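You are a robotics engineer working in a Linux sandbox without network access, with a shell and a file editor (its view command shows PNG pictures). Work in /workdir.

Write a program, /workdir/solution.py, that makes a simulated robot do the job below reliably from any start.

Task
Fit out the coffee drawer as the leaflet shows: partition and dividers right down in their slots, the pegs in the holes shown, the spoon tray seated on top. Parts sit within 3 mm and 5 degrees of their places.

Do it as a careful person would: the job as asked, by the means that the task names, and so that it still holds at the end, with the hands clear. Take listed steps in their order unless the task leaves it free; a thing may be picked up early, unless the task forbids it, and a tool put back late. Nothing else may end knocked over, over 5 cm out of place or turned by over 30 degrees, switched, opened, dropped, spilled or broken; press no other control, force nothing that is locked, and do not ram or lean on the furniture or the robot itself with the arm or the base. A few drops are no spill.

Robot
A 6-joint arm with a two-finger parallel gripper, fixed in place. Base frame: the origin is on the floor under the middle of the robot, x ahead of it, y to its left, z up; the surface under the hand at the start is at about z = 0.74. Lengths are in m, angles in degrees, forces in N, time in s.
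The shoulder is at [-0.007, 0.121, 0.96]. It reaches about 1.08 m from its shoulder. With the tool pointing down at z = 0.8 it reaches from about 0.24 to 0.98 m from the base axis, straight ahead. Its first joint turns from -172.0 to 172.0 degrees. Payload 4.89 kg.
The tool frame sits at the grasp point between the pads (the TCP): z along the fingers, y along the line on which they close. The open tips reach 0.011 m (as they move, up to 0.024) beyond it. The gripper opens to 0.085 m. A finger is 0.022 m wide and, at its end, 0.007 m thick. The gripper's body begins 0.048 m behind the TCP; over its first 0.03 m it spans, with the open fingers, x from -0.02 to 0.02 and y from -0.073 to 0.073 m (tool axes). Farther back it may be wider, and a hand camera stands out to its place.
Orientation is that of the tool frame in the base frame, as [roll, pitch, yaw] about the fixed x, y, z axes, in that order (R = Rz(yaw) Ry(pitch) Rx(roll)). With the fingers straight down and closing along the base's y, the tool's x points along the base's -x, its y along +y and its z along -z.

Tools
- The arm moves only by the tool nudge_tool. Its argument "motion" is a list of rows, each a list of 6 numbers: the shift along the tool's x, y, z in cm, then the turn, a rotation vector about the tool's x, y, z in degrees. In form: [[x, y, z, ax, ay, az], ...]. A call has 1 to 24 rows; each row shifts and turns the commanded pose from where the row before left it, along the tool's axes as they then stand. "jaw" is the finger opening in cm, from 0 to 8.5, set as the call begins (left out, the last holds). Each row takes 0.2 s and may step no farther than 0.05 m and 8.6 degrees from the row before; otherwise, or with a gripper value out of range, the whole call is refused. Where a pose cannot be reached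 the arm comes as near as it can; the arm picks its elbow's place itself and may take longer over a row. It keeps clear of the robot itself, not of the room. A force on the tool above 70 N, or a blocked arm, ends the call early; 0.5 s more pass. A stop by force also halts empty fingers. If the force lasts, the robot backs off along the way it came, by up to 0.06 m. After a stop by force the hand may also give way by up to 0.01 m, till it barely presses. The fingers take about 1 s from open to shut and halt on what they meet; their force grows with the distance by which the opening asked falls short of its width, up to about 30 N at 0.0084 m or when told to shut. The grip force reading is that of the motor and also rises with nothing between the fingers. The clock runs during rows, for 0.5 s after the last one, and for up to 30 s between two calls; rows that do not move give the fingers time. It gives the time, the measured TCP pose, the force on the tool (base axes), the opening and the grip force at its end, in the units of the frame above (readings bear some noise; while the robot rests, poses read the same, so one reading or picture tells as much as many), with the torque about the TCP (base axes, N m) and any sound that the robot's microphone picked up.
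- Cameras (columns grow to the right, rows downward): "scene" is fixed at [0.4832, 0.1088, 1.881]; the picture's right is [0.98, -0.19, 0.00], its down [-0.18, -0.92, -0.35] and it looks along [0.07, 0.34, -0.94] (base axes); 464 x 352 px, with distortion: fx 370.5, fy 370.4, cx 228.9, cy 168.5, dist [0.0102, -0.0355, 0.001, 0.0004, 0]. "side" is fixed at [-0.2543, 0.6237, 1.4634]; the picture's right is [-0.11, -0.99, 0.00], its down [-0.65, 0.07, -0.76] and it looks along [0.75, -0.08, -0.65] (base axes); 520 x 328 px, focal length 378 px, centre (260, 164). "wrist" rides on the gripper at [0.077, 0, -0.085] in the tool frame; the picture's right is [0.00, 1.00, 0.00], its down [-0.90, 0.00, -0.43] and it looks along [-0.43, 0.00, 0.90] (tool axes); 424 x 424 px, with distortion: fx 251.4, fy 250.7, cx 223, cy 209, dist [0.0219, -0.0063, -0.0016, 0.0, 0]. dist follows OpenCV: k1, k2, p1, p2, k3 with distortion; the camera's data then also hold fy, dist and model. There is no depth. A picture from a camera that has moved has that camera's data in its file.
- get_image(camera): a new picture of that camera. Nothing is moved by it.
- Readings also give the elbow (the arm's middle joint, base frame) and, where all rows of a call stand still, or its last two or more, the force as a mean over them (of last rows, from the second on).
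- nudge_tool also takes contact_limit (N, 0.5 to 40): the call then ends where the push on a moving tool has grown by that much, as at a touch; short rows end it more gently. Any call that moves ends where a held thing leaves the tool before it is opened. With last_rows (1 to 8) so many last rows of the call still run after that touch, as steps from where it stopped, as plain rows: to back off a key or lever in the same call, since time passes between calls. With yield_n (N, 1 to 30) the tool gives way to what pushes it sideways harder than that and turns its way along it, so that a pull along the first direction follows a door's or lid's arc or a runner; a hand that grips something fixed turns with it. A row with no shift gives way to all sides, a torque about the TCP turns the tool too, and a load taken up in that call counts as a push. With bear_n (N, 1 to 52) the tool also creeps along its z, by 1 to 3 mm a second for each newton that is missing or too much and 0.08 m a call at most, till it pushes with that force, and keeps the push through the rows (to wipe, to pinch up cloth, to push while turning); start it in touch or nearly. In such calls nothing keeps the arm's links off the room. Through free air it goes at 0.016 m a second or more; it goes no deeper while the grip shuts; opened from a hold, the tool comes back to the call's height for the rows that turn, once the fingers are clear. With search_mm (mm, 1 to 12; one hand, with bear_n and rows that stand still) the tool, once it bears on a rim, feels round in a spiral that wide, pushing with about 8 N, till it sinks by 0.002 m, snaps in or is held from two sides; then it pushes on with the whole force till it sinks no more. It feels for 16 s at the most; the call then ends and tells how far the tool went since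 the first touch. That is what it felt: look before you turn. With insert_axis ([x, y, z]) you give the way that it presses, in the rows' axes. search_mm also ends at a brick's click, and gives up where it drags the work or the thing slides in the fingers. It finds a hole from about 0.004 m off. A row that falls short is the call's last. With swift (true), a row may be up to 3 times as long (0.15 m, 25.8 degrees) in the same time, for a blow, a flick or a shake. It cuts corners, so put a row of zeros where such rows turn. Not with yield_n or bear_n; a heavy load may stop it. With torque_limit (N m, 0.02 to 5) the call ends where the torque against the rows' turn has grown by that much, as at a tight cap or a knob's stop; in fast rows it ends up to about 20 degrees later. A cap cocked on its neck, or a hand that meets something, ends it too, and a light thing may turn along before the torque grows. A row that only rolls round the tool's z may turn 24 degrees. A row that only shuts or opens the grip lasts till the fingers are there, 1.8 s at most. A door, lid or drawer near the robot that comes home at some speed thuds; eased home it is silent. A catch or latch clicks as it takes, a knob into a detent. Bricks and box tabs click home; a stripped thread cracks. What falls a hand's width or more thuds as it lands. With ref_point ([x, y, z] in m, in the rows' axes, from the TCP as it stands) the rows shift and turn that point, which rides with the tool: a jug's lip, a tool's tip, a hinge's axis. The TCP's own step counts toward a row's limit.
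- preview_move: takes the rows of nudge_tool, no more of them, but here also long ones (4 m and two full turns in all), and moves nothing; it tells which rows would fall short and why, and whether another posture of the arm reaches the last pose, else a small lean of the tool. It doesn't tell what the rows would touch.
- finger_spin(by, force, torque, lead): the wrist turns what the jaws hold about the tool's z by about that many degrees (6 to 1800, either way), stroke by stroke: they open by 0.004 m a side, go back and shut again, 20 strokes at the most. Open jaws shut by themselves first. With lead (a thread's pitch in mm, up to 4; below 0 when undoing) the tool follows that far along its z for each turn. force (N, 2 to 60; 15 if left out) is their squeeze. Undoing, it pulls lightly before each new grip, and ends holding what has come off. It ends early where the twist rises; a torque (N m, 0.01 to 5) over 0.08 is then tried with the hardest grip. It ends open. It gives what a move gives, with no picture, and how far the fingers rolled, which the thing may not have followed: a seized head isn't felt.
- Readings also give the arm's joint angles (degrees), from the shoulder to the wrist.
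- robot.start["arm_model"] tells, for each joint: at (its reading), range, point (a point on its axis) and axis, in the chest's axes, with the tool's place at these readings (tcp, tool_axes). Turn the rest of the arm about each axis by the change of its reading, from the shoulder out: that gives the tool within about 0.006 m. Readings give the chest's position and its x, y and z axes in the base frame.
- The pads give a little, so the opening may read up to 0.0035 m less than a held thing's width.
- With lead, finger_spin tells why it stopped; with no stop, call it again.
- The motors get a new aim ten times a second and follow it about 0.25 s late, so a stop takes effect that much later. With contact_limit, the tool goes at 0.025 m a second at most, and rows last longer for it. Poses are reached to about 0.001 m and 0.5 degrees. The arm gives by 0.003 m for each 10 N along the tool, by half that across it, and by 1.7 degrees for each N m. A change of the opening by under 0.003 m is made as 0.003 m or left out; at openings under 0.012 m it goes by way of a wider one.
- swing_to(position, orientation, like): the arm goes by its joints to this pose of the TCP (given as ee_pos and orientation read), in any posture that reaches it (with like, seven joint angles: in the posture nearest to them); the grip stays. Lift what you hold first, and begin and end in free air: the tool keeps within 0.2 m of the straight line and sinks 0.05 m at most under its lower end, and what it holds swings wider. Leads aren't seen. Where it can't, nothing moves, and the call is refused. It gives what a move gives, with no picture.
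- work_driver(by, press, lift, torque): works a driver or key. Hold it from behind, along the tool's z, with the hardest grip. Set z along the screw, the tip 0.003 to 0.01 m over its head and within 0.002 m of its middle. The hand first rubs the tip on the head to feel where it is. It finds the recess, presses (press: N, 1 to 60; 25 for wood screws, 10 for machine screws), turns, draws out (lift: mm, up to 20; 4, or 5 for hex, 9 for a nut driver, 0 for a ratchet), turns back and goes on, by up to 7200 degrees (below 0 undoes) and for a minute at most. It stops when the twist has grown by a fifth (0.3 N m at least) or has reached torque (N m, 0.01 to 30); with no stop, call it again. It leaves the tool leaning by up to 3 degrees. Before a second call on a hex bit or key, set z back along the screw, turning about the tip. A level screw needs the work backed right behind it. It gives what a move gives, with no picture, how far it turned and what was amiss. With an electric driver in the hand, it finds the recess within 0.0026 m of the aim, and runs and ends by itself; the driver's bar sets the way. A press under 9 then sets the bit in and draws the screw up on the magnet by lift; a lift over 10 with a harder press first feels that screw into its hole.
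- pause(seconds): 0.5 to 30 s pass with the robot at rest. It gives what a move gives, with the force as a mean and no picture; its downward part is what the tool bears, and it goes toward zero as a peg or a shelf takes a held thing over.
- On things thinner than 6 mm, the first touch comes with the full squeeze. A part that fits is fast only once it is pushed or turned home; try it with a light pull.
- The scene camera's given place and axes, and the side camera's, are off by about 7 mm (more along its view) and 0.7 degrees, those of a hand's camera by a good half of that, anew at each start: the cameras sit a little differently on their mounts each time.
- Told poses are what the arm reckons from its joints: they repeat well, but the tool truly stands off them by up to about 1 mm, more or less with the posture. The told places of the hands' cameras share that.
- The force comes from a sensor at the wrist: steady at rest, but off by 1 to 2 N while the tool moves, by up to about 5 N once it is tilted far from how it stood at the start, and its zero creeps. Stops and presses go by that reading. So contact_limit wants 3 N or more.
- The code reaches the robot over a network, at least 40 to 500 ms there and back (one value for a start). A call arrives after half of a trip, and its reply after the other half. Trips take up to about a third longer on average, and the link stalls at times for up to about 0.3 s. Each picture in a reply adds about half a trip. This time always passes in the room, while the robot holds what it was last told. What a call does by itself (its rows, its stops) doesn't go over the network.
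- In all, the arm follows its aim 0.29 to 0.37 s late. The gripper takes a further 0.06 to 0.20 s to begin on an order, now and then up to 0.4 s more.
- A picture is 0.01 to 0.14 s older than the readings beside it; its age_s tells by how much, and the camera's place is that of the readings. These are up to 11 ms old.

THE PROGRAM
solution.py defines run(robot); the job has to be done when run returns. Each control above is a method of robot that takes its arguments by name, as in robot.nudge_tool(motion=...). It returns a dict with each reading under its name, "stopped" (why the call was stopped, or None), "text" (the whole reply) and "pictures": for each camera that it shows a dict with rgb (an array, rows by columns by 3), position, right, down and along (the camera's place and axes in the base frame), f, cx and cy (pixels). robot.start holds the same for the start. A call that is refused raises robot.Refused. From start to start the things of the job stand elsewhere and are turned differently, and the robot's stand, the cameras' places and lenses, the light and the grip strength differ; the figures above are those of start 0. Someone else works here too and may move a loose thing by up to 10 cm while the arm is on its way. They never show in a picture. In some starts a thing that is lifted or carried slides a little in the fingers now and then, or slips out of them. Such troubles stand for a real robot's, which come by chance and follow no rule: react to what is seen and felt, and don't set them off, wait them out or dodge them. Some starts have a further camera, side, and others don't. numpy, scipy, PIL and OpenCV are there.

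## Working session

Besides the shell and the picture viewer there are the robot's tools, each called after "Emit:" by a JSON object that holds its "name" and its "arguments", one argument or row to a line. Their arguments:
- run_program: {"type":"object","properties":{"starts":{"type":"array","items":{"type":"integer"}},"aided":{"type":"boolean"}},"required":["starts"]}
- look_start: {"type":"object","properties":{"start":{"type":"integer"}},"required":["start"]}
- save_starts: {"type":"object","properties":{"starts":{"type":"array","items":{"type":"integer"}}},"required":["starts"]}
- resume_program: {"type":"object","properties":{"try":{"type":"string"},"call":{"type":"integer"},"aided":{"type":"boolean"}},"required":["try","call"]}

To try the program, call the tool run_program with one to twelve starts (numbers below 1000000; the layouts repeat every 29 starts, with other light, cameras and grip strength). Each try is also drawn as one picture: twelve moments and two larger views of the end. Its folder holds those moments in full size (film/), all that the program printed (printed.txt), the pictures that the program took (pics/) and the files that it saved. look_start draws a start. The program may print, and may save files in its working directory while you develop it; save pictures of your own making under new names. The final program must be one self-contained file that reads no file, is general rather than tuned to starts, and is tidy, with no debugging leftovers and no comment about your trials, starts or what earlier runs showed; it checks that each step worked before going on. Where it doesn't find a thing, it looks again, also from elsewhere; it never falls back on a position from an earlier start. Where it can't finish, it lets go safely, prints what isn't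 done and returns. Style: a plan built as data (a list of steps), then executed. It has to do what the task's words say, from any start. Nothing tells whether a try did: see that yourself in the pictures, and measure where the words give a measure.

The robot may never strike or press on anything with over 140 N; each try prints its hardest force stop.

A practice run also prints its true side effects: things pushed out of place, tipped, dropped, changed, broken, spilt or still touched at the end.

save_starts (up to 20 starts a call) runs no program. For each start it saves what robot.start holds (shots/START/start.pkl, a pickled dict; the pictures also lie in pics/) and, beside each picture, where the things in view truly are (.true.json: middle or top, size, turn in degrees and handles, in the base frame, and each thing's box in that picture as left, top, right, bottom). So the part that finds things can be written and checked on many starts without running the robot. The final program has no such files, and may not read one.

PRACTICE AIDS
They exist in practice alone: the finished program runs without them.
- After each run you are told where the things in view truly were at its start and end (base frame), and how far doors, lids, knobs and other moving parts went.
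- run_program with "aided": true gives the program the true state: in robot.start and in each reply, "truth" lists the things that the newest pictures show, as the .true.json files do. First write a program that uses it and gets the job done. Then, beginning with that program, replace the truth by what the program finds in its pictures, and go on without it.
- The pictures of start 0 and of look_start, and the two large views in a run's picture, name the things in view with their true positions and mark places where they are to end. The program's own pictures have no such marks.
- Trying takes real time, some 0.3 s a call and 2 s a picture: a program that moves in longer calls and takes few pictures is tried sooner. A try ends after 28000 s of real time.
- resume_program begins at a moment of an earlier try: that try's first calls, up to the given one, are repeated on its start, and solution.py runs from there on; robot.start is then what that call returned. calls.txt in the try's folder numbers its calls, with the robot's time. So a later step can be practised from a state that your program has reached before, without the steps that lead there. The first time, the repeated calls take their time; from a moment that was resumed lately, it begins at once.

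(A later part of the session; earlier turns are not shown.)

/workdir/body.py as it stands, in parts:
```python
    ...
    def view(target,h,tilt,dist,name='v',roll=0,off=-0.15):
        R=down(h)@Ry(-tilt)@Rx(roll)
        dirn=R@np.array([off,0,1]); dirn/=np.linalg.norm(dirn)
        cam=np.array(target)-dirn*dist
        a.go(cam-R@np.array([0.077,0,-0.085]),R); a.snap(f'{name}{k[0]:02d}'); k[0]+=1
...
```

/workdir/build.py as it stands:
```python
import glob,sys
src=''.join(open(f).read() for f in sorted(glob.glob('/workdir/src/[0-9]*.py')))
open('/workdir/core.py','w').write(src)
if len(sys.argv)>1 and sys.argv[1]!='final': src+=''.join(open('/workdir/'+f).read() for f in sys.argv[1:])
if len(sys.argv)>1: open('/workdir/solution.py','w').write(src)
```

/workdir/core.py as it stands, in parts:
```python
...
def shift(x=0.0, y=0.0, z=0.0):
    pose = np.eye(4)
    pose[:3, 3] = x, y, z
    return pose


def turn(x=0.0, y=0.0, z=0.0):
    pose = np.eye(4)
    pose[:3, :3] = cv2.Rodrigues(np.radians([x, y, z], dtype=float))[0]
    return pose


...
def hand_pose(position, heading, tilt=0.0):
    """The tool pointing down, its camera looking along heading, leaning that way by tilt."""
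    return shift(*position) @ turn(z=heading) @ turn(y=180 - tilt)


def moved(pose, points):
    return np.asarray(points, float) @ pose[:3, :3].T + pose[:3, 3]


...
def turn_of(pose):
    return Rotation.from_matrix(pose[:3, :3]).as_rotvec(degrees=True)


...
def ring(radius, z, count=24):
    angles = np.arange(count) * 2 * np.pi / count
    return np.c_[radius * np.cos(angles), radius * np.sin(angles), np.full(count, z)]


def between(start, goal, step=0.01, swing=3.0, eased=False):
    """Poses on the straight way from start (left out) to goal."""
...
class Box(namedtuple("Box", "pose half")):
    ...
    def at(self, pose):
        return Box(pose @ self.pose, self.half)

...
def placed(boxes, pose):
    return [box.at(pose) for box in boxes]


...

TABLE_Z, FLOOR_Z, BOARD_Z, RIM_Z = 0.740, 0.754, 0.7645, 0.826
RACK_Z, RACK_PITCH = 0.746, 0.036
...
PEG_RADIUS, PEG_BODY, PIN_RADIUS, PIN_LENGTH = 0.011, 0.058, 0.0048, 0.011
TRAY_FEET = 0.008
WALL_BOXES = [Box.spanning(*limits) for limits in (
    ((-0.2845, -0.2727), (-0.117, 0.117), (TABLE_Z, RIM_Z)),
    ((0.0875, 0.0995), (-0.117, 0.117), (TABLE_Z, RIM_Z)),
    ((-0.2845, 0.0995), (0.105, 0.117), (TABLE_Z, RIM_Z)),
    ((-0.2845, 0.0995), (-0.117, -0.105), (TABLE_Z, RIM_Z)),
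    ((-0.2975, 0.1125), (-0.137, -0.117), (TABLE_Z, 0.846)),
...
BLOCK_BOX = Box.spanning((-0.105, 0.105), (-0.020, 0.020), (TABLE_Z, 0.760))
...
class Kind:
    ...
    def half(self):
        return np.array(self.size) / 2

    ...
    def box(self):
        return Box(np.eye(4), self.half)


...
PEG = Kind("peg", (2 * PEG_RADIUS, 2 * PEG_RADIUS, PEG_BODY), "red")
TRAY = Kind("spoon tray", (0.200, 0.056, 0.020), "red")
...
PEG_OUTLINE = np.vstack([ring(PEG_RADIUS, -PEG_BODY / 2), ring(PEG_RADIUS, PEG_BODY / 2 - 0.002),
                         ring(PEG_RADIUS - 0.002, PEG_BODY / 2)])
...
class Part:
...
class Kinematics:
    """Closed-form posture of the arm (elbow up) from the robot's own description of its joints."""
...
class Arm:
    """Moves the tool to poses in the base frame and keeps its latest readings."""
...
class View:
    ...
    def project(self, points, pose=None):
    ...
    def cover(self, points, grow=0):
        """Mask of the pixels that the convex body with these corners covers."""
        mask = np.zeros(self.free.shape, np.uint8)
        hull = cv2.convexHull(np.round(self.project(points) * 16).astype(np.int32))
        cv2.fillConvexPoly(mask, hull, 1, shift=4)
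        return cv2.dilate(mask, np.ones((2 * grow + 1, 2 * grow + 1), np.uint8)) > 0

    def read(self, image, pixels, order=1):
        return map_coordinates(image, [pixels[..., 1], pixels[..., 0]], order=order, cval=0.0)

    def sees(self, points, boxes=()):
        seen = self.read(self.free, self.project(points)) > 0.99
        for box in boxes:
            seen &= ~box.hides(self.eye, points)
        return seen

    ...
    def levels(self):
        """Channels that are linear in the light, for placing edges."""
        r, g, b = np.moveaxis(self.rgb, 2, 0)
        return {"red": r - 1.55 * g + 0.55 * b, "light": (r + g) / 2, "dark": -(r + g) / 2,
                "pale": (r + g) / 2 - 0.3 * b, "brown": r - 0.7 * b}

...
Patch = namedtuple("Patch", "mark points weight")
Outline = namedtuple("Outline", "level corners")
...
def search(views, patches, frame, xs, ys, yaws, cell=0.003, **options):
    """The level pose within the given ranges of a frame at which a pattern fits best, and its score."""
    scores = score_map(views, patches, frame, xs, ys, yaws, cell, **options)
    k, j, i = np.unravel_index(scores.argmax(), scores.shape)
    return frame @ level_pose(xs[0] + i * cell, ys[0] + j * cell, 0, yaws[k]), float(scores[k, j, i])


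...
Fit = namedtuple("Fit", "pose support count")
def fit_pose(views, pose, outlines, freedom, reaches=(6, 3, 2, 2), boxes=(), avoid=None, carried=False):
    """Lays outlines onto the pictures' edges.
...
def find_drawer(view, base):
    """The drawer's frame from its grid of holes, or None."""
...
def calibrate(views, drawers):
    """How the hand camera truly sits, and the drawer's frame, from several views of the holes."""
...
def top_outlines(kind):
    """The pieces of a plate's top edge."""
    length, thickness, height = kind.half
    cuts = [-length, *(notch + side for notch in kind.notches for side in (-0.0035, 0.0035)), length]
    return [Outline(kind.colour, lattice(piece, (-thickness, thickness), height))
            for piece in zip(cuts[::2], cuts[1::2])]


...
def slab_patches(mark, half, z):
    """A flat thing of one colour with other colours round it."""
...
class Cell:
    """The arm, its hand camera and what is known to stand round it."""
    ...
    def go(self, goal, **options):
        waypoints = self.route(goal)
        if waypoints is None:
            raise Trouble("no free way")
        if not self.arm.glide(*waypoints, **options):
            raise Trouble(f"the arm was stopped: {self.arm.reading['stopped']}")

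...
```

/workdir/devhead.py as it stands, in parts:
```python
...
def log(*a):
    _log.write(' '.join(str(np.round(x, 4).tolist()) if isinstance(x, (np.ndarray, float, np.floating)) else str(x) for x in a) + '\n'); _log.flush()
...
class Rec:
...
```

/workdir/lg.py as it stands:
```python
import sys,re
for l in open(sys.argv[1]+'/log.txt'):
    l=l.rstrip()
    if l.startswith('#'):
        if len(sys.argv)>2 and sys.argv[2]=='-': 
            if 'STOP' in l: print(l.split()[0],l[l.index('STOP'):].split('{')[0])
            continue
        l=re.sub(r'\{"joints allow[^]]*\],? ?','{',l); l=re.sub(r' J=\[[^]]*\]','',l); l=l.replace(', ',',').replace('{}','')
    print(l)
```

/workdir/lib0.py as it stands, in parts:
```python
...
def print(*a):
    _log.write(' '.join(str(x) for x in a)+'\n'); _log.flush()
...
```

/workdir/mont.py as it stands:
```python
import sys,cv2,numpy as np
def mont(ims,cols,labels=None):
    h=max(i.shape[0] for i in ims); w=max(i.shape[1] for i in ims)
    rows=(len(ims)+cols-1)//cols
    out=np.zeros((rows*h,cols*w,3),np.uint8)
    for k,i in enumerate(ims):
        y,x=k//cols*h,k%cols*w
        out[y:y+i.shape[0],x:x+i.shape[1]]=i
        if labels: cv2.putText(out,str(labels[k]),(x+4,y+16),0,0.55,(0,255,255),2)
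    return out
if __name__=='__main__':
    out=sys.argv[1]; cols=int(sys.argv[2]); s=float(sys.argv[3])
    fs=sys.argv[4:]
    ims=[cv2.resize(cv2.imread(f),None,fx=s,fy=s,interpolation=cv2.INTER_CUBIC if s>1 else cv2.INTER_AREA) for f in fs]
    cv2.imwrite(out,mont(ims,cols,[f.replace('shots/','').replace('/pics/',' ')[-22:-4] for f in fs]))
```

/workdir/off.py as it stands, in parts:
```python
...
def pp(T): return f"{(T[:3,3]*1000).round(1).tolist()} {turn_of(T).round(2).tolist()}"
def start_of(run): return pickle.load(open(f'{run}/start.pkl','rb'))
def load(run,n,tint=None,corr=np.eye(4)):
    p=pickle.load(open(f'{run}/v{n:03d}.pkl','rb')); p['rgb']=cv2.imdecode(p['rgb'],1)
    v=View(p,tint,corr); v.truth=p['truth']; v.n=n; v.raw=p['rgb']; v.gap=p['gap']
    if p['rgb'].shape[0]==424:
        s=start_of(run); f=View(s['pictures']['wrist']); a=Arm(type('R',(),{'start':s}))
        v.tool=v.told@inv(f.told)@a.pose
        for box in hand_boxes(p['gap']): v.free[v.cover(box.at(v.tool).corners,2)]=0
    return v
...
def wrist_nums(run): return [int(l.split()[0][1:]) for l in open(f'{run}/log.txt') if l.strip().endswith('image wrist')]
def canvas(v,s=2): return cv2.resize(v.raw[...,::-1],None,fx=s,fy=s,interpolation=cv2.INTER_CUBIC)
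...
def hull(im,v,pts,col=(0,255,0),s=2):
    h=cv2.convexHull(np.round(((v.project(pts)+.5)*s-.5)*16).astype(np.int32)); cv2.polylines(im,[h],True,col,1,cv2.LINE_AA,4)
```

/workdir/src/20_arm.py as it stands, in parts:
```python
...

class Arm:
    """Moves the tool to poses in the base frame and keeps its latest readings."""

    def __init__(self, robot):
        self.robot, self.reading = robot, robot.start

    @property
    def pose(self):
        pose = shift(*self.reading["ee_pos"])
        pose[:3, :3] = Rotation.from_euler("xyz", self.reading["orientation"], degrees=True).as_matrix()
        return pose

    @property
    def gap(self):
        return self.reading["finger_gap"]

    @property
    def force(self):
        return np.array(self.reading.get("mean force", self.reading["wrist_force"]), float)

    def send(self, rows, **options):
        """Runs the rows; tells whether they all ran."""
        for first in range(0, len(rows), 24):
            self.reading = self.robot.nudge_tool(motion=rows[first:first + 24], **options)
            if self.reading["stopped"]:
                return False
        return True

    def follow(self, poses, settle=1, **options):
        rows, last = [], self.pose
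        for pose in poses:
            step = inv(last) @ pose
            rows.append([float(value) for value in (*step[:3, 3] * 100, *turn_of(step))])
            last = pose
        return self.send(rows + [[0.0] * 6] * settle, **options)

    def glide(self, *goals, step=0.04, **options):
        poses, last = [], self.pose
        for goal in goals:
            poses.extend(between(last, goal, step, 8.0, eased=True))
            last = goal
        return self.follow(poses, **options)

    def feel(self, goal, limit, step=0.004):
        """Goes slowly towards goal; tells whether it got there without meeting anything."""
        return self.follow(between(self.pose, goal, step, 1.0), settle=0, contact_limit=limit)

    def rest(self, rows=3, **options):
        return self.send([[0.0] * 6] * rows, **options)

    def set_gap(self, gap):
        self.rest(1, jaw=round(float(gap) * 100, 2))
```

View /workdir/runs/009_start22/film.png

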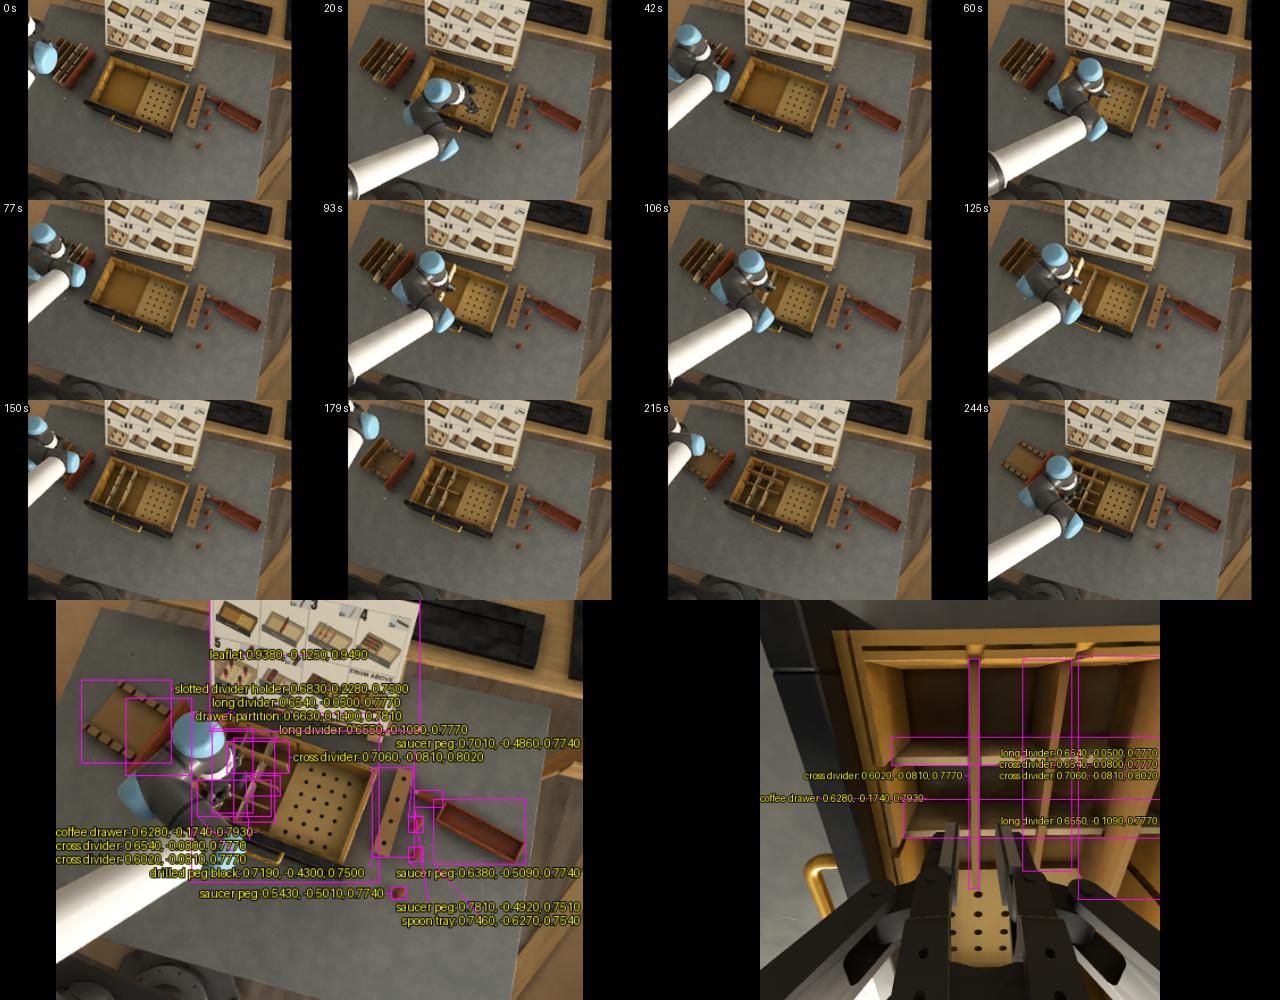

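```bash
cd /workdir && python3 lg.py runs/009_start22 | awk '/^#(2[2-9]|3[01]|4[5-9]|5[0-4]|11[0-4]|13[3-7]) /' | cut -c1-230; cat > t3.py <<'E'
from off import *
run=sys.argv[1] if 0 else 'runs/009_start22'
N=wrist_nums(run)[10:]
ims=[load(run,n).raw[:300,62:362,::-1].copy() for n in N[:24]]
cv2.imwrite('v/a.png',mont(ims,6,N))
E
python3 t3.py
```

```text
#22 nudge rows=15  t=40.1 p=[0.6806,0.1365,0.9936] o=[-179.9,0.0,170.0] F=[-0.7,0.4,0.3] M=[-0.07,-0.07,0.0] gap=0.0219 g=0.2  
#23 image wrist
#24 nudge rows=7  t=42.4 p=[0.6483,0.1432,0.85] o=[-179.9,0.0,170.0] F=[-0.2,-0.3,0.2] M=[0.05,-0.02,0.01] gap=0.0219 g=0.0  
#25 nudge rows=8 {'contact_limit': 8} t=44.7 p=[0.6466,0.1432,0.8142] o=[-179.9,0.0,169.5] F=[0.4,-0.1,0.6] M=[0.02,0.06,0.01] gap=0.0219 g=0.0  
#26 nudge rows=1 {'jaw': 0.0} t=46.1 p=[0.6468,0.1436,0.8142] o=[-180.0,0.0,169.6] F=[0.0,0.2,0.3] M=[0.11,0.0,0.07] gap=0.0092 g=23.9  {'mean force': [0.14,0.26,0.39],"joints allow a turn about the tool's z of": [160.0,-180.0]}
#27 nudge rows=2  t=47.2 p=[0.6467,0.1437,0.8142] o=[-180.0,0.0,169.6] F=[-0.6,0.7,0.4] M=[0.02,-0.04,0.07] gap=0.0092 g=23.3  {'mean force': [-0.01,0.45,0.48],"joints allow a turn about the tool's z of": [160.0,-180.0]}
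#28 image wrist
#29 nudge rows=4  t=48.5 p=[0.6463,0.1436,0.889] o=[-179.9,0.1,169.5] F=[-0.6,0.1,-0.7] M=[-0.01,-0.07,-0.01] gap=0.0 g=18.1 STOP stopped in row 4: the held thing left the tool; the commanded pose is now the measured one {'stopped
#30 image wrist
#31 nudge rows=15  t=52.5 p=[0.6351,-0.1738,0.9096] o=[179.8,-0.1,-179.1] F=[-0.4,0.2,-0.1] M=[-0.04,-0.03,0.01] gap=0.0 g=17.5  
#45 image wrist
#46 nudge rows=1 {'jaw': 2.2} t=71.1 p=[0.6345,-0.1741,0.891] o=[179.9,0.3,-179.4] F=[-0.6,0.1,-0.6] M=[-0.01,-0.08,-0.02] gap=0.0227 g=0.0  {'mean force': [-0.35,0.01,-0.49],"joints allow a turn about the tool's z of": [200.0,-14
#47 nudge rows=15  t=74.9 p=[0.6874,0.1721,0.9724] o=[-179.7,0.0,169.7] F=[-0.1,-0.6,0.2] M=[0.08,-0.03,-0.01] gap=0.0227 g=0.2  
#48 image wrist
#49 nudge rows=7  t=77.2 p=[0.6534,0.1794,0.8297] o=[179.6,-0.1,169.7] F=[-0.5,-0.1,0.4] M=[0.01,-0.07,0.01] gap=0.0227 g=0.1  
#50 nudge rows=8 {'contact_limit': 8} t=79.7 p=[0.6533,0.1783,0.799] o=[-179.8,0.2,169.6] F=[-0.5,-0.2,1.0] M=[0.01,-0.06,0.0] gap=0.0227 g=0.0 STOP stopped in row 8: the force on the tool changed by as much as was asked; the comm
#51 nudge rows=1 {'jaw': 0.0} t=81.2 p=[0.6533,0.1785,0.799] o=[-179.9,0.2,169.7] F=[-0.2,0.1,0.6] M=[0.07,-0.01,0.04] gap=0.0059 g=22.3  {'mean force': [-0.38,0.0,0.59],"joints allow a turn about the tool's z of": [160.0,-190.0]}
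#52 nudge rows=2  t=82.3 p=[0.6533,0.1785,0.799] o=[-179.9,0.2,169.7] F=[-0.6,0.2,0.4] M=[0.06,-0.07,0.06] gap=0.0059 g=23.2  {'mean force': [-0.46,0.24,0.48],"joints allow a turn about the tool's z of": [160.0,-190.0]}
#53 image wrist
#54 nudge rows=4  t=84.1 p=[0.6534,0.1784,0.8736] o=[-179.9,0.2,169.7] F=[-0.5,-0.5,-0.6] M=[0.07,-0.06,-0.03] gap=0.0059 g=22.4  
#110 nudge rows=3 {'contact_limit': 12} t=162.6 p=[0.654,-0.0809,0.87] o=[179.8,0.2,90.8] F=[-0.6,-0.3,0.2] M=[0.04,-0.08,0.02] gap=0.0059 g=22.9  
#111 nudge rows=3 {'contact_limit': 12} t=164.0 p=[0.6546,-0.0809,0.8596] o=[179.8,0.0,90.3] F=[0.4,-2.8,1.0] M=[0.0,-0.06,-0.04] gap=0.0059 g=22.7  
#112 nudge rows=5 {'contact_limit': 12} t=165.7 p=[0.6552,-0.0807,0.8429] o=[179.8,0.1,90.6] F=[0.4,-2.1,0.6] M=[-0.12,-0.05,-0.05] gap=0.0059 g=22.4  
#113 nudge rows=6 {'contact_limit': 12} t=167.7 p=[0.6539,-0.0796,0.8249] o=[179.9,0.1,90.9] F=[0.3,-0.7,0.5] M=[0.0,-0.05,0.02] gap=0.0059 g=22.8 STOP stopped in row 6: the force on the tool changed by as much as was asked; the c
#114 nudge rows=3  t=169.0 p=[0.6539,-0.0796,0.8249] o=[179.9,0.0,90.9] F=[-0.2,0.0,0.8] M=[-0.01,-0.05,0.01] gap=0.0059 g=22.4  {'mean force': [-0.23,-0.19,0.48],"joints allow a turn about the tool's z of": [100.0,-240.0]}
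#133 nudge rows=3 {'contact_limit': 12} t=196.2 p=[0.7068,-0.0814,0.8707] o=[-179.8,-0.1,90.6] F=[-1.1,0.1,0.2] M=[-0.01,-0.14,0.0] gap=0.0059 g=22.6  
#134 nudge rows=3 {'contact_limit': 12} t=197.5 p=[0.7072,-0.0808,0.8604] o=[-179.8,0.0,90.6] F=[-0.6,-3.8,1.6] M=[-0.04,-0.07,0.01] gap=0.0059 g=22.9  
#135 nudge rows=5 {'contact_limit': 12} t=199.2 p=[0.7063,-0.0812,0.8426] o=[-179.6,-0.3,90.5] F=[-0.6,-4.7,1.4] M=[-0.08,-0.07,0.01] gap=0.0059 g=22.9  
#136 nudge rows=6 {'contact_limit': 12} t=201.5 p=[0.7066,-0.081,0.8276] o=[179.9,0.0,90.5] F=[0.1,-2.9,0.2] M=[-0.16,-0.08,0.0] gap=0.0059 g=22.9 STOP stopped in row 6: the force on the tool changed by as much as was asked; the c
#137 nudge rows=3  t=202.8 p=[0.7067,-0.081,0.8276] o=[-180.0,0.0,90.5] F=[-0.7,-6.8,-0.8] M=[-0.15,-0.02,0.04] gap=0.0059 g=22.5  {'mean force': [-0.5,-5.38,0.1],"joints allow a turn about the tool's z of": [100.0,-240.0]}
```

View /workdir/v/a.png

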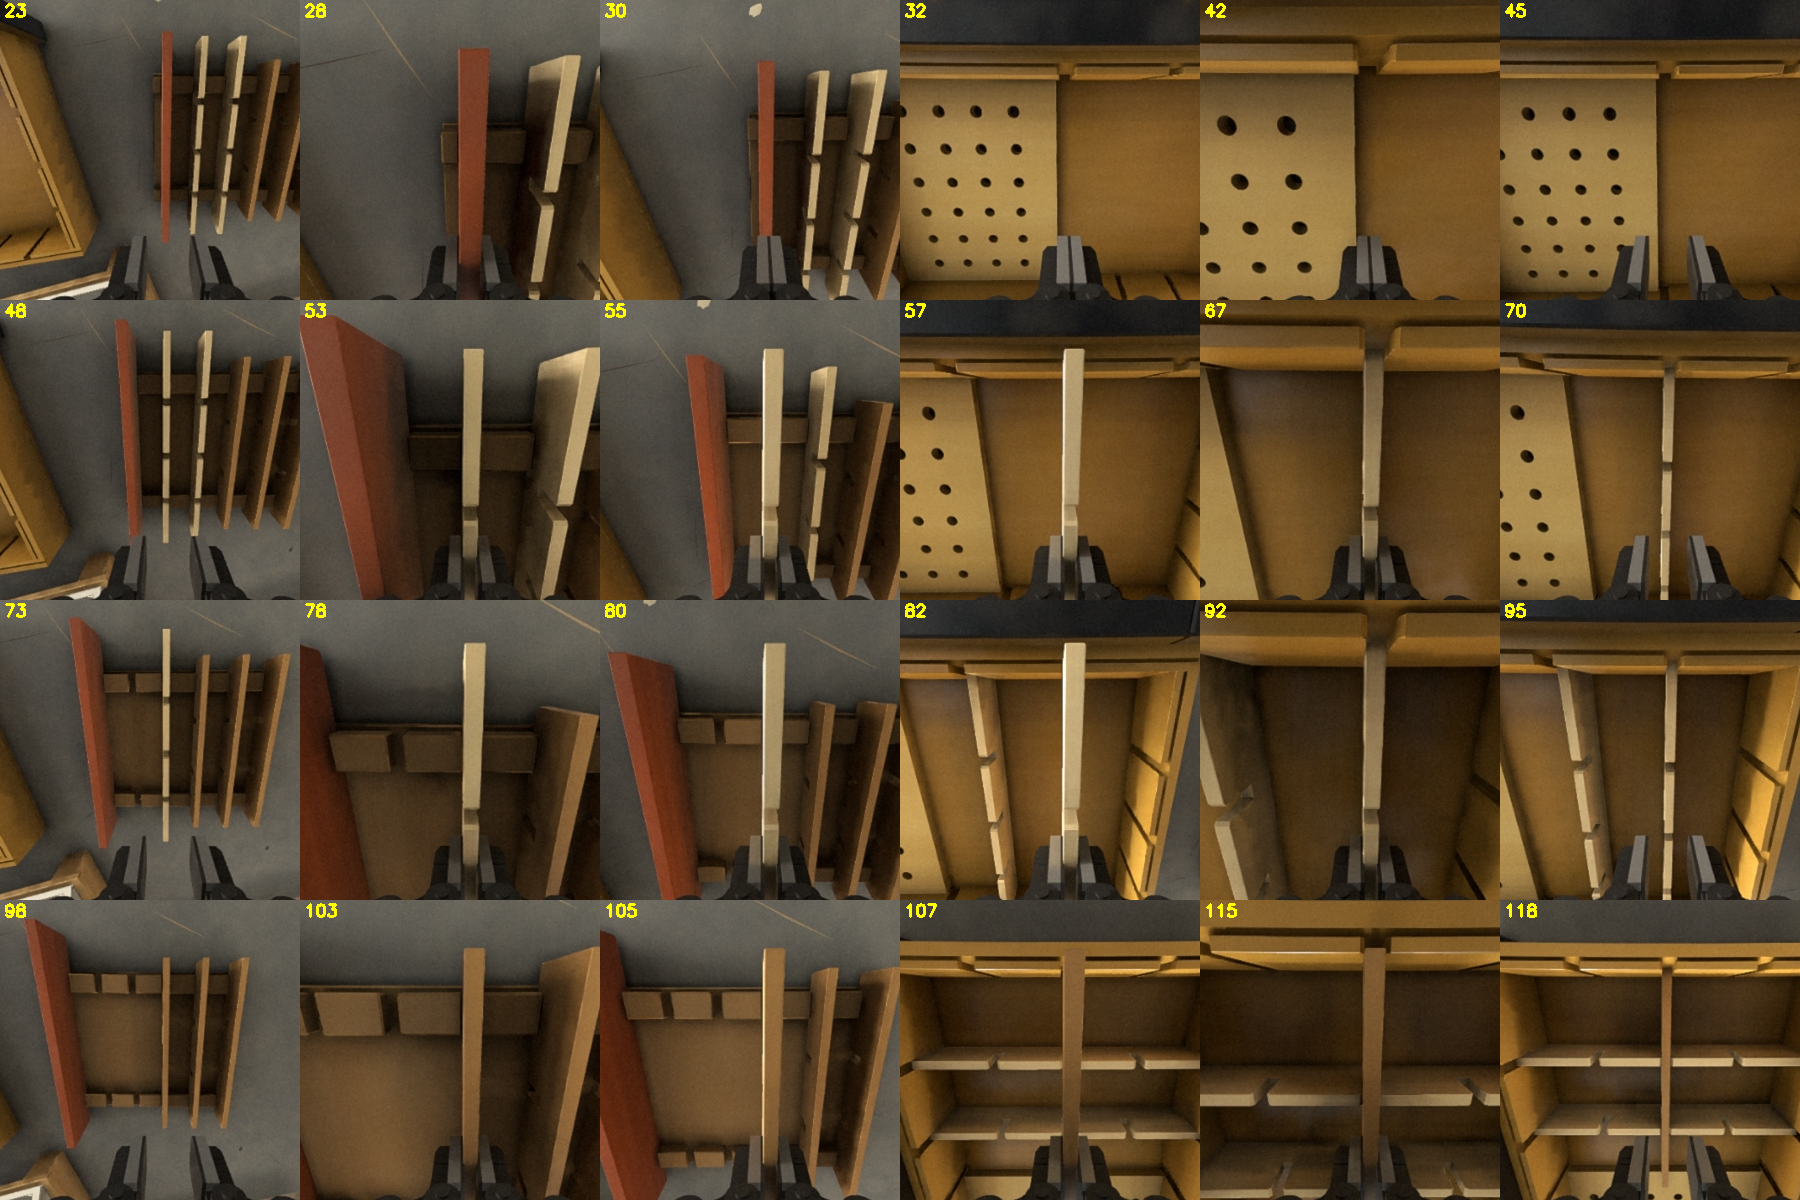

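```bash
cd /workdir && python3 - <<'E'
s=open('src/20_arm.py').read()
a=s.index('class Arm:')
s=s[:a]+'''class Arm:
    """Moves the tool to poses in the base frame; keeps the pose last asked for and the latest readings."""

    def __init__(self, robot):
        self.robot, self.reading = robot, robot.start
        self.aim = self.pose

    @property
    def pose(self):
        pose = shift(*self.reading["ee_pos"])
        pose[:3, :3] = Rotation.from_euler("xyz", self.reading["orientation"], degrees=True).as_matrix()
        return pose

    @property
    def gap(self):
        return self.reading["finger_gap"]

    @property
    def force(self):
        return np.array(self.reading.get("mean force", self.reading["wrist_force"]), float)

    def follow(self, poses, **options):
        """Goes through the poses, one to a row; tells whether it got to the last."""
        for first in range(0, len(poses), 24):
            chain = [self.aim, *poses[first:first + 24]]
            steps = [inv(a) @ b for a, b in zip(chain, chain[1:])]
            rows = [[float(value) for value in (*step[:3, 3] * 100, *turn_of(step))] for step in steps]
            self.reading = self.robot.nudge_tool(motion=rows, **options)
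            stopped, self.aim = self.reading["stopped"], chain[-1]
            if stopped and "row's line" in stopped:
                line = np.concatenate([between(a, b, 0.0001) for a, b in zip(chain, chain[1:])])
                self.aim = line[norm(line[:, :3, 3] - self.pose[:3, 3], axis=1).argmin()]
            elif stopped:
                self.aim = self.pose
            if stopped:
                return False
        return True

    def glide(self, *goals, step=0.04, **options):
        chain = [self.aim, *goals]
        poses = [pose for a, b in zip(chain, goals) for pose in between(a, b, step, 8.0, eased=True)]
        return self.follow(poses + poses[-1:], **options)

    def feel(self, goal, limit, step=0.004):
        """Goes slowly towards goal; tells whether it got there without meeting anything."""
        return self.follow(between(self.aim, goal, step, 1.0), contact_limit=limit)

    def rest(self, rows=3, **options):
        return self.follow([self.aim] * rows, **options)

    def set_gap(self, gap):
        self.rest(1, jaw=round(float(gap) * 100, 2))
'''
open('src/20_arm.py','w').write(s)
E
cat > x_move.py <<'E'

def run(robot):
    robot = Rec(robot)
    try:
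        cell = Cell(robot); arm = cell.arm
        def err(tag):
            e = inv(arm.aim) @ arm.pose
            log('E', tag, (e[:3,3]*1000).round(1), turn_of(e).round(2))
        P = hand_pose((0.63, -0.1, 0.93), 0)
        cell.go(P); err('go'); arm.rest(3); err('rest'); arm.rest(10); err('rest')
        rng = np.random.default_rng(0)
        for k in range(4):
            Q = P @ shift(*rng.uniform(-0.05, 0.05, 3)) @ turn(z=rng.uniform(-20, 20))
            arm.glide(Q); err('glide'); arm.rest(3); err(' rest')
            arm.follow([Q @ shift(z=0.004)]); err(' 4mm down')
            arm.feel(Q @ shift(z=0.02), 8); err(' feel')
            arm.feel(Q @ shift(z=0.03), 8); err(' feel')
            arm.follow(list(between(arm.aim, Q, 0.01))); err(' plain up')
            arm.follow([Q @ shift(y=0.0005, z=0.003)]); err(' y.5')
            arm.follow([Q @ shift(y=0.001, z=0.006)]); err(' y1')
            arm.follow([Q @ shift(y=0.001, z=0.009) @ turn(z=0.2)]); err(' yaw.2')
            arm.follow([Q @ shift(y=0.001, z=0.012) @ turn(z=0.4)]); err(' yaw.4')
            arm.follow([Q @ shift(y=0.001, z=0.015) @ turn(z=0.6)]); err(' yaw.6')
            arm.follow([Q @ shift(y=0.001, z=0.018) @ turn(z=0.8)]); err(' yaw.8')
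    except Exception:
        log(_tb.format_exc()); print(_tb.format_exc())
E
python3 build.py devhead.py x_move.py
```

```text
(no output)
```

Emit:
{"name": "run_program", "arguments": {
  "starts": [22],
  "aided": true
}}

```text
start 22: the program ran to its end; ended at 64 s after 51 calls; force stops 0; side effects: none; picture: runs/010_start22/film.png
truly, at the start (base frame, m): coffee drawer middle [0.628, -0.174, 0.793], turned -89.0 degrees; drawer partition middle [0.668, 0.141, 0.781], turned -10.0 degrees; long divider middle [0.674, 0.176, 0.771], turned -10.0 degrees; long divider middle [0.68, 0.212, 0.771], turned -10.0 degrees; cross divider middle [0.686, 0.247, 0.771], turned -10.0 degrees; cross divider middle [0.692, 0.282, 0.771], turned -10.0 degrees; cross divider middle [0.699, 0.318, 0.771], turned -10.0 degrees; saucer peg middle [0.543, -0.501, 0.774], turned 103.0 degrees; saucer peg middle [0.638, -0.509, 0.774], turned -12.0 degrees; saucer peg middle [0.701, -0.486, 0.774], turned 102.0 degrees; saucer peg middle [0.781, -0.492, 0.751], turned -2.0 degrees; spoon tray middle [0.746, -0.627, 0.754], turned -8.0 degrees; slotted divider holder middle [0.683, 0.229, 0.75], turned -100.0 degrees
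truly, at the end (base frame, m): coffee drawer middle [0.628, -0.174, 0.793], turned -89.0 degrees; drawer partition middle [0.668, 0.141, 0.781], turned -10.0 degrees; long divider middle [0.674, 0.176, 0.771], turned -10.0 degrees; long divider middle [0.68, 0.212, 0.771], turned -10.0 degrees; cross divider middle [0.686, 0.247, 0.771], turned -10.0 degrees; cross divider middle [0.692, 0.282, 0.771], turned -10.0 degrees; cross divider middle [0.699, 0.318, 0.771], turned -10.0 degrees; saucer peg middle [0.543, -0.501, 0.774], turned 103.0 degrees; saucer peg middle [0.638, -0.509, 0.774], turned -12.0 degrees; saucer peg middle [0.701, -0.486, 0.774], turned 102.0 degrees; saucer peg middle [0.781, -0.492, 0.751], turned -2.0 degrees; spoon tray middle [0.746, -0.627, 0.754], turned -8.0 degrees; leaflet middle [0.938, -0.125, 0.949], turned -82.0 degrees; drilled peg block middle [0.719, -0.43, 0.75], turned -86.0 degrees; slotted divider holder middle [0.683, 0.229, 0.75], turned -100.0 degrees
```

```bash
cd /workdir && python3 lg.py runs/010_start22 - | cut -c1-260
```

```text
E go [0.3, -0.1, -0.2] [0.0, 0.0, 0.0]
E rest [0.3, 0.0, -0.1] [0.0, 0.0, 0.0]
E rest [0.3, -0.1, -0.1] [0.0, 0.0, 0.0]
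E glide [0.3, -0.2, -0.2] [0.0, -0.1, 0.14]
E  rest [0.2, -0.2, -0.2] [0.0, -0.1, 0.24]
E  4mm down [0.1, 0.1, -0.1] [0.0, -0.1, 0.24]
E  feel [0.3, 0.2, -0.6] [0.0, -0.1, 0.24]
E  feel [0.3, -0.1, 0.1] [0.0, -0.1, 0.24]
E  plain up [0.5, 0.2, -0.1] [0.0, -0.1, 0.24]
E  y.5 [0.4, -0.4, -0.1] [0.0, -0.1, 0.24]
E  y1 [0.4, 0.1, -0.2] [0.0, -0.1, 0.24]
E  yaw.2 [0.5, 0.3, 0.0] [0.0, -0.1, 0.04]
E  yaw.4 [0.5, 0.1, 0.0] [-0.0, -0.1, -0.16]
E  yaw.6 [0.3, 0.2, -0.7] [0.0, -0.1, 0.14]
E  yaw.8 [0.3, 0.1, -0.5] [-0.0, -0.1, -0.06]
E glide [0.1, -0.4, -0.4] [0.1, -0.0, -0.28]
E  rest [0.2, -0.4, -0.4] [0.1, -0.0, -0.28]
E  4mm down [0.0, -0.2, -0.4] [0.1, -0.0, -0.28]
E  feel [0.4, -0.0, -0.5] [0.1, -0.0, -0.28]
E  feel [0.1, -0.1, -0.5] [0.1, -0.0, -0.28]
E  plain up [0.2, -0.4, -0.6] [0.1, -0.0, -0.28]
E  y.5 [-0.4, -0.4, -0.8] [0.1, -0.0, -0.28]
E  y1 [0.1, 0.0, 0.0] [0.1, -0.0, -0.28]
E  yaw.2 [-0.1, 0.0, 0.0] [0.1, 0.0, 0.02]
E  yaw.4 [0.1, 0.0, 0.0] [0.1, -0.0, -0.18]
E  yaw.6 [-0.0, 0.2, 0.1] [0.1, 0.0, 0.12]
E  yaw.8 [0.3, -0.1, -0.3] [0.1, -0.0, -0.08]
E glide [0.4, -0.2, -0.2] [0.1, 0.1, 0.09]
E  rest [0.5, -0.1, -0.3] [0.1, 0.1, 0.09]
E  4mm down [0.7, -0.1, -0.5] [0.1, 0.1, 0.09]
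E  feel [0.2, -0.1, -0.1] [0.1, 0.1, 0.09]
E  feel [-0.0, -0.4, -0.6] [0.1, 0.1, 0.09]
E  plain up [0.1, -0.4, -0.5] [0.1, 0.1, 0.09]
E  y.5 [0.3, 0.2, -0.3] [0.1, 0.1, 0.09]
E  y1 [0.2, -0.2, -0.3] [0.1, 0.1, 0.09]
E  yaw.2 [0.3, -0.3, -0.5] [0.1, 0.1, -0.11]
E  yaw.4 [0.3, -0.0, -0.4] [0.1, 0.1, -0.31]
E  yaw.6 [0.4, -0.3, -0.5] [0.1, 0.1, -0.01]
E  yaw.8 [0.2, -0.4, -0.3] [0.1, 0.1, -0.21]
E glide [0.2, 0.1, -1.2] [-0.0, -0.1, -0.23]
E  rest [0.1, 0.3, -1.1] [0.1, -0.0, -0.33]
E  4mm down [0.0, 0.1, -1.0] [0.1, -0.0, -0.33]
E  feel [-0.0, -0.1, -1.0] [0.1, -0.0, -0.33]
E  feel [0.1, 0.1, -0.9] [0.1, -0.0, -0.33]
E  plain up [0.3, 0.3, -0.6] [0.1, -0.0, -0.33]
E  y.5 [0.4, -0.3, -1.2] [0.1, -0.0, -0.33]
E  y1 [0.4, 0.2, -0.9] [0.1, -0.0, -0.33]
E  yaw.2 [0.6, 0.3, -1.0] [0.0, 0.0, -0.03]
E  yaw.4 [0.6, 0.3, -1.1] [0.1, -0.0, -0.23]
E  yaw.6 [0.4, 0.2, -0.9] [0.1, 0.0, 0.07]
E  yaw.8 [0.3, 0.0, -1.0] [0.1, -0.0, -0.13]
```

```bash
cd /workdir
python3 - <<'E'
s=open('/workdir/src/10_model.py').read()
s=s.replace("0.740, 0.754, 0.7645, 0.826","0.740, 0.752, 0.7645, 0.826")
open('/workdir/src/10_model.py','w').write(s)
s=open('/workdir/src/40_find.py').read()
s+='''

def silhouette(kind):
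    """The outlines by which a part is placed in a picture."""
    if kind is PEG:
        return [Outline("red", PEG_OUTLINE)]
    return [Outline("red", kind.box.corners)] if kind is TRAY else top_outlines(kind)


def find_block(views, drawer, area):
    """The frame of the block that pegs may stand in, or None."""
    marks = {view: {"wood": np.maximum(view.marks["wood"], np.minimum(view.marks["red"], 0))} for view in views}
    block, score = search(views, slab_patches("wood", BLOCK_BOX.half, 0.76), drawer, *area,
                          np.arange(0, 180, 3), boxes=placed(WALL_BOXES, drawer), marks=marks)
    return block if score > 0.6 else None


def red_marks(view, known):
    """The view's red, with what the known parts cover set to neither red nor not."""
    red = view.marks["red"].copy()
    for part in known:
        red[view.cover(moved(part.pose, part.outline), 2) & (red > 0)] = 0
    return {"red": red}


def refine(views, part, others, boxes, freedom=(0.004, 0.004, 0, 0, 0, 3), reaches=(6, 3, 2, 2)):
    """Fits a part that rests on something level; freedom is meant in level axes."""
    level = shift(*part.pose[:3, 3])
    outlines = [Outline(each.level, moved(inv(level) @ part.pose, each.corners)) for each in silhouette(part.kind)]
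    avoid = {view: np.any([view.cover(moved(other.pose, other.outline), 1) for other in others
                           if other.kind.colour == "red"] + [view.free < 0], axis=0) for view in views}
    fit = fit_pose(views, level, outlines, freedom, reaches, boxes, avoid)
    return Fit(fit.pose @ inv(level) @ part.pose, fit.support, fit.count)


def find_tray(views, frame, area, known, boxes):
    marks = {view: red_marks(view, known) for view in views}
    pose, score = search(views, slab_patches("red", TRAY.half, 0.76), frame, *area, np.arange(0, 180, 3),
                         boxes=boxes, marks=marks)
    pose[2, 3] = TABLE_Z + TRAY_FEET + TRAY.half[2]
    fit = refine(views, Part(TRAY, pose), known, boxes)
    return Part(TRAY, fit.pose) if score > 0.6 and fit.support > 0.5 else None


LYING = turn(y=90)


def peg_patches(pose):
    """A peg's body, and the air beyond its ends."""
    body = np.vstack([ring(0.008, z, 4) for z in np.linspace(-0.025, 0.025, 5)])
    return [Patch("red", moved(pose, body).round(4), 1.0)]


def peg_score(views, marks, pose, boxes):
    """The share of a peg's silhouette that shows as red which nothing else explains, less what is not red."""
    points = moved(pose, np.vstack([ring(radius, z, 6) for z in np.linspace(-0.027, 0.027, 7) for radius in (0.005, 0.0095)]))
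    seen = np.array([view.sees(points, boxes) for view in views])
    values = np.array([view.read(marks[view]["red"], view.project(points)) for view in views])
    values = np.where(values < 0, 3 * values, values)
    return (values * seen).sum() / max(seen.sum(), 1.5 * len(points))


def pin_side(views, pose, boxes):
    """Turns a lying peg's pose so that its pin is where the pictures show something pale."""
    def paleness(trial):
        points = moved(trial, ring(0.002, -PEG_BODY / 2 - 0.006, 4))
        values = [view.read(view.levels["pale"], view.project(points))[view.sees(points, boxes)] for view in views]
        return np.mean(np.concatenate(values + [[0]]))

    return max((pose, pose @ turn(x=180)), key=paleness)


def find_pegs(views, frame, area, known, boxes, count, floors=(TABLE_Z,)):
    """Up to count pegs, standing or lying, besides the known red parts."""
    stances = [(shift(z=TABLE_Z + PIN_LENGTH + PEG_BODY / 2), [0]), (shift(z=0.760 + PEG_BODY / 2), [0])]
    stances += [(shift(z=floor + PEG_RADIUS) @ LYING, np.arange(0, 180, 10)) for floor in floors]
    pegs = []
    while len(pegs) < count:
        marks = {view: red_marks(view, known + pegs) for view in views}
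        trials = []
        for stance, yaws in stances:
            spot, _ = search(views, peg_patches(stance), frame, *area, yaws, boxes=boxes, marks=marks)
            spot[2, 3] = 0
            fit = refine(views, Part(PEG, spot @ stance), known + pegs, boxes, (0.004, 0.004, 0, 0, 0, 8 * (len(yaws) > 1)))
            trials.append((peg_score(views, marks, fit.pose, boxes), fit))
        score, fit = max(trials, key=lambda trial: trial[0])
        DEBUG and print([(round(s, 2), round(f.support, 2)) for s, f in trials])
        if score < 0.35:
            break
        pegs.append(Part(PEG, fit.pose if fit.pose[2, 2] > 0.5 else pin_side(views, fit.pose, boxes)))
    return pegs
DEBUG = False
'''
open('/workdir/src/40_find.py','w').write(s)
E
python3 build.py; cat > t4.py <<'E'
from off import *
import core,sys; core.DEBUG=True
ims=[]
for run in sys.argv[1:]:
    K=Kinematics(start_of(run)); W=wrist_nums(run); N=W[2:9]
    V=[load(run,n) for n in N]; D=[find_drawer(v,K.base) for v in V]
    m,d,e=calibrate(*zip(*[(v,d) for v,d in zip(V,D) if d is not None]))
    tint=load(run,W[9]).tint
    R=[load(run,n,tint,m) for n in W[9:14]]
    T={(o['name'],tuple(o['centre'])):o for v in R for o in v.truth}.values()
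    area=((0.11,0.46),(-0.32,0.34)); boxes=placed(WALL_BOXES,d)
    t=time.time(); b=find_block(R,d,area); print('block',pp(b),time.time()-t,[(o['centre'],o['yaw']) for o in T if 'block' in o['name']])
    boxes+=[BLOCK_BOX.at(b)]
    t=time.time(); tr=find_tray(R,d,area,[],boxes); print('tray',pp(tr.pose),time.time()-t,[(o['centre'],o['yaw']) for o in T if 'tray' in o['name']])
    t=time.time(); P=find_pegs(R,d,area,[tr],boxes,5); print(time.time()-t)
    for p in P: print(' peg',moved(p.pose,(0,0,-0.0055)).round(4),p.pose[:3,2].round(2))
    print([(o['centre'],o['yaw'],o['tilt']) for o in T if 'saucer' in o['name']])
    for v in R[:4]:
        im=canvas(v,1.2)
        for p in P+[tr]:
            hull(im,v,moved(p.pose,p.outline),s=1.2)
            if p.kind is PEG: hull(im,v,p.boxes[1].corners,(255,255,0),s=1.2)
        hull(im,v,BLOCK_BOX.at(b).corners,(255,0,0),s=1.2)
        ims.append(im[:400])
cv2.imwrite('v/a.png',mont(ims,4))
E
python3 t4.py runs/008_start12 runs/008_start1 runs/008_start2
```

```text
block [262.0, -754.3, 0.3] [-0.0, 0.0, -56.68] 0.40068912506103516 [([0.262, -0.752, 0.75], -146.0)]
tray [260.3, -1002.6, 758.0] [-0.0, 0.0, -58.49] 0.4784421920776367 [([0.259, -1.001, 0.754], 31.0)]
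[(np.float64(0.97), 0.92), (np.float64(0.98), 0.92), (np.float64(0.85), 0.78)]
[(np.float64(0.97), 0.92), (np.float64(0.98), 0.92), (np.float64(0.85), 0.79)]
[(np.float64(0.97), 0.92), (np.float64(0.66), 0.56), (np.float64(0.78), 0.81)]
[(np.float64(-0.06), 0.3), (np.float64(-0.48), 0.2), (np.float64(0.78), 0.81)]
[(np.float32(0.0), 0.0), (np.float32(0.0), 0.0), (np.float32(0.0), 0.0)]
11.108050346374512
 peg [ 0.277  -0.7745  0.7835] [ 0. -0.  1.]
 peg [ 0.2469 -0.7295  0.7835] [ 0. -0.  1.]
 peg [ 0.4667 -0.9435  0.7745] [ 0. -0.  1.]
 peg [ 0.3107 -0.7371  0.751 ] [ 1.   -0.07 -0.  ]
[([0.311, -0.737, 0.751], 85.0, 90), ([0.247, -0.729, 0.783], -146.0, 0), ([0.277, -0.774, 0.783], -146.0, 0), ([0.466, -0.944, 0.774], 174.0, 0)]
block [789.5, 294.3, 0.3] [-0.0, -0.0, 50.92] 0.3586390018463135 [([0.79, 0.293, 0.75], -39.0)]
tray [896.2, 156.6, 758.0] [-0.0, -0.0, -26.01] 0.43111515045166016 [([0.897, 0.156, 0.754], -116.0)]
[(np.float64(0.99), 0.78), (np.float64(0.98), 0.76), (np.float64(0.92), 0.87)]
[(np.float64(0.98), 0.56), (np.float64(0.98), 0.76), (np.float64(0.92), 0.87)]
[(np.float64(0.99), 0.56), (np.float64(0.97), 0.77), (np.float64(0.92), 0.87)]
[(np.float64(-0.42), 0.13), (np.float64(-0.56), 0.14), (np.float64(0.91), 0.89)]
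[(np.float32(0.0), 0.0), (np.float64(-0.0), 0.88), (np.float32(0.0), 0.0)]
11.222646236419678
 peg [0.6435 0.1762 0.7745] [-0.  0.  1.]
 peg [0.7731 0.272  0.7745] [-0.  0.  1.]
 peg [0.8076 0.3135 0.7745] [-0.  0.  1.]
 peg [0.8878 0.3265 0.751 ] [ 0.77 -0.64  0.  ]
[([0.644, 0.175, 0.774], -176.0, 0), ([0.773, 0.272, 0.783], -39.0, 0), ([0.807, 0.314, 0.783], -39.0, 0), ([0.888, 0.326, 0.751], -129.0, 90)]
block [715.7, 243.5, 0.2] [0.0, -0.0, 37.88] 0.34412288665771484 [([0.717, 0.246, 0.75], -51.0)]
tray [879.8, 217.7, 758.0] [0.0, -0.0, 49.79] 0.434826135635376 [([0.879, 0.217, 0.754], -40.0)]
[(np.float64(0.99), 0.82), (np.float64(0.97), 0.78), (np.float64(0.29), 0.38)]
[(np.float64(0.93), 0.84), (np.float64(0.97), 0.78), (np.float64(0.29), 0.38)]
[(np.float64(0.93), 0.84), (np.float64(0.74), 0.46), (np.float64(0.29), 0.38)]
[(np.float64(0.88), 0.9), (np.float64(0.71), 0.6), (np.float64(-0.33), 0.24)]
[(np.float32(0.0), 0.0), (np.float32(0.0), 0.0), (np.float32(0.0), 0.0)]
10.936633110046387
 peg [0.5616 0.0335 0.7745] [-0. -0.  1.]
 peg [0.6967 0.2296 0.7835] [-0. -0.  1.]
 peg [0.8277 0.3883 0.7745] [-0. -0.  1.]
 peg [0.7644 0.1434 0.7745] [-0. -0.  1.]
[([0.562, 0.032, 0.774], 169.0, 0), ([0.696, 0.229, 0.783], -51.0, 0), ([0.764, 0.143, 0.774], -77.0, 0), ([0.826, 0.387, 0.774], 99.0, 0)]
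```

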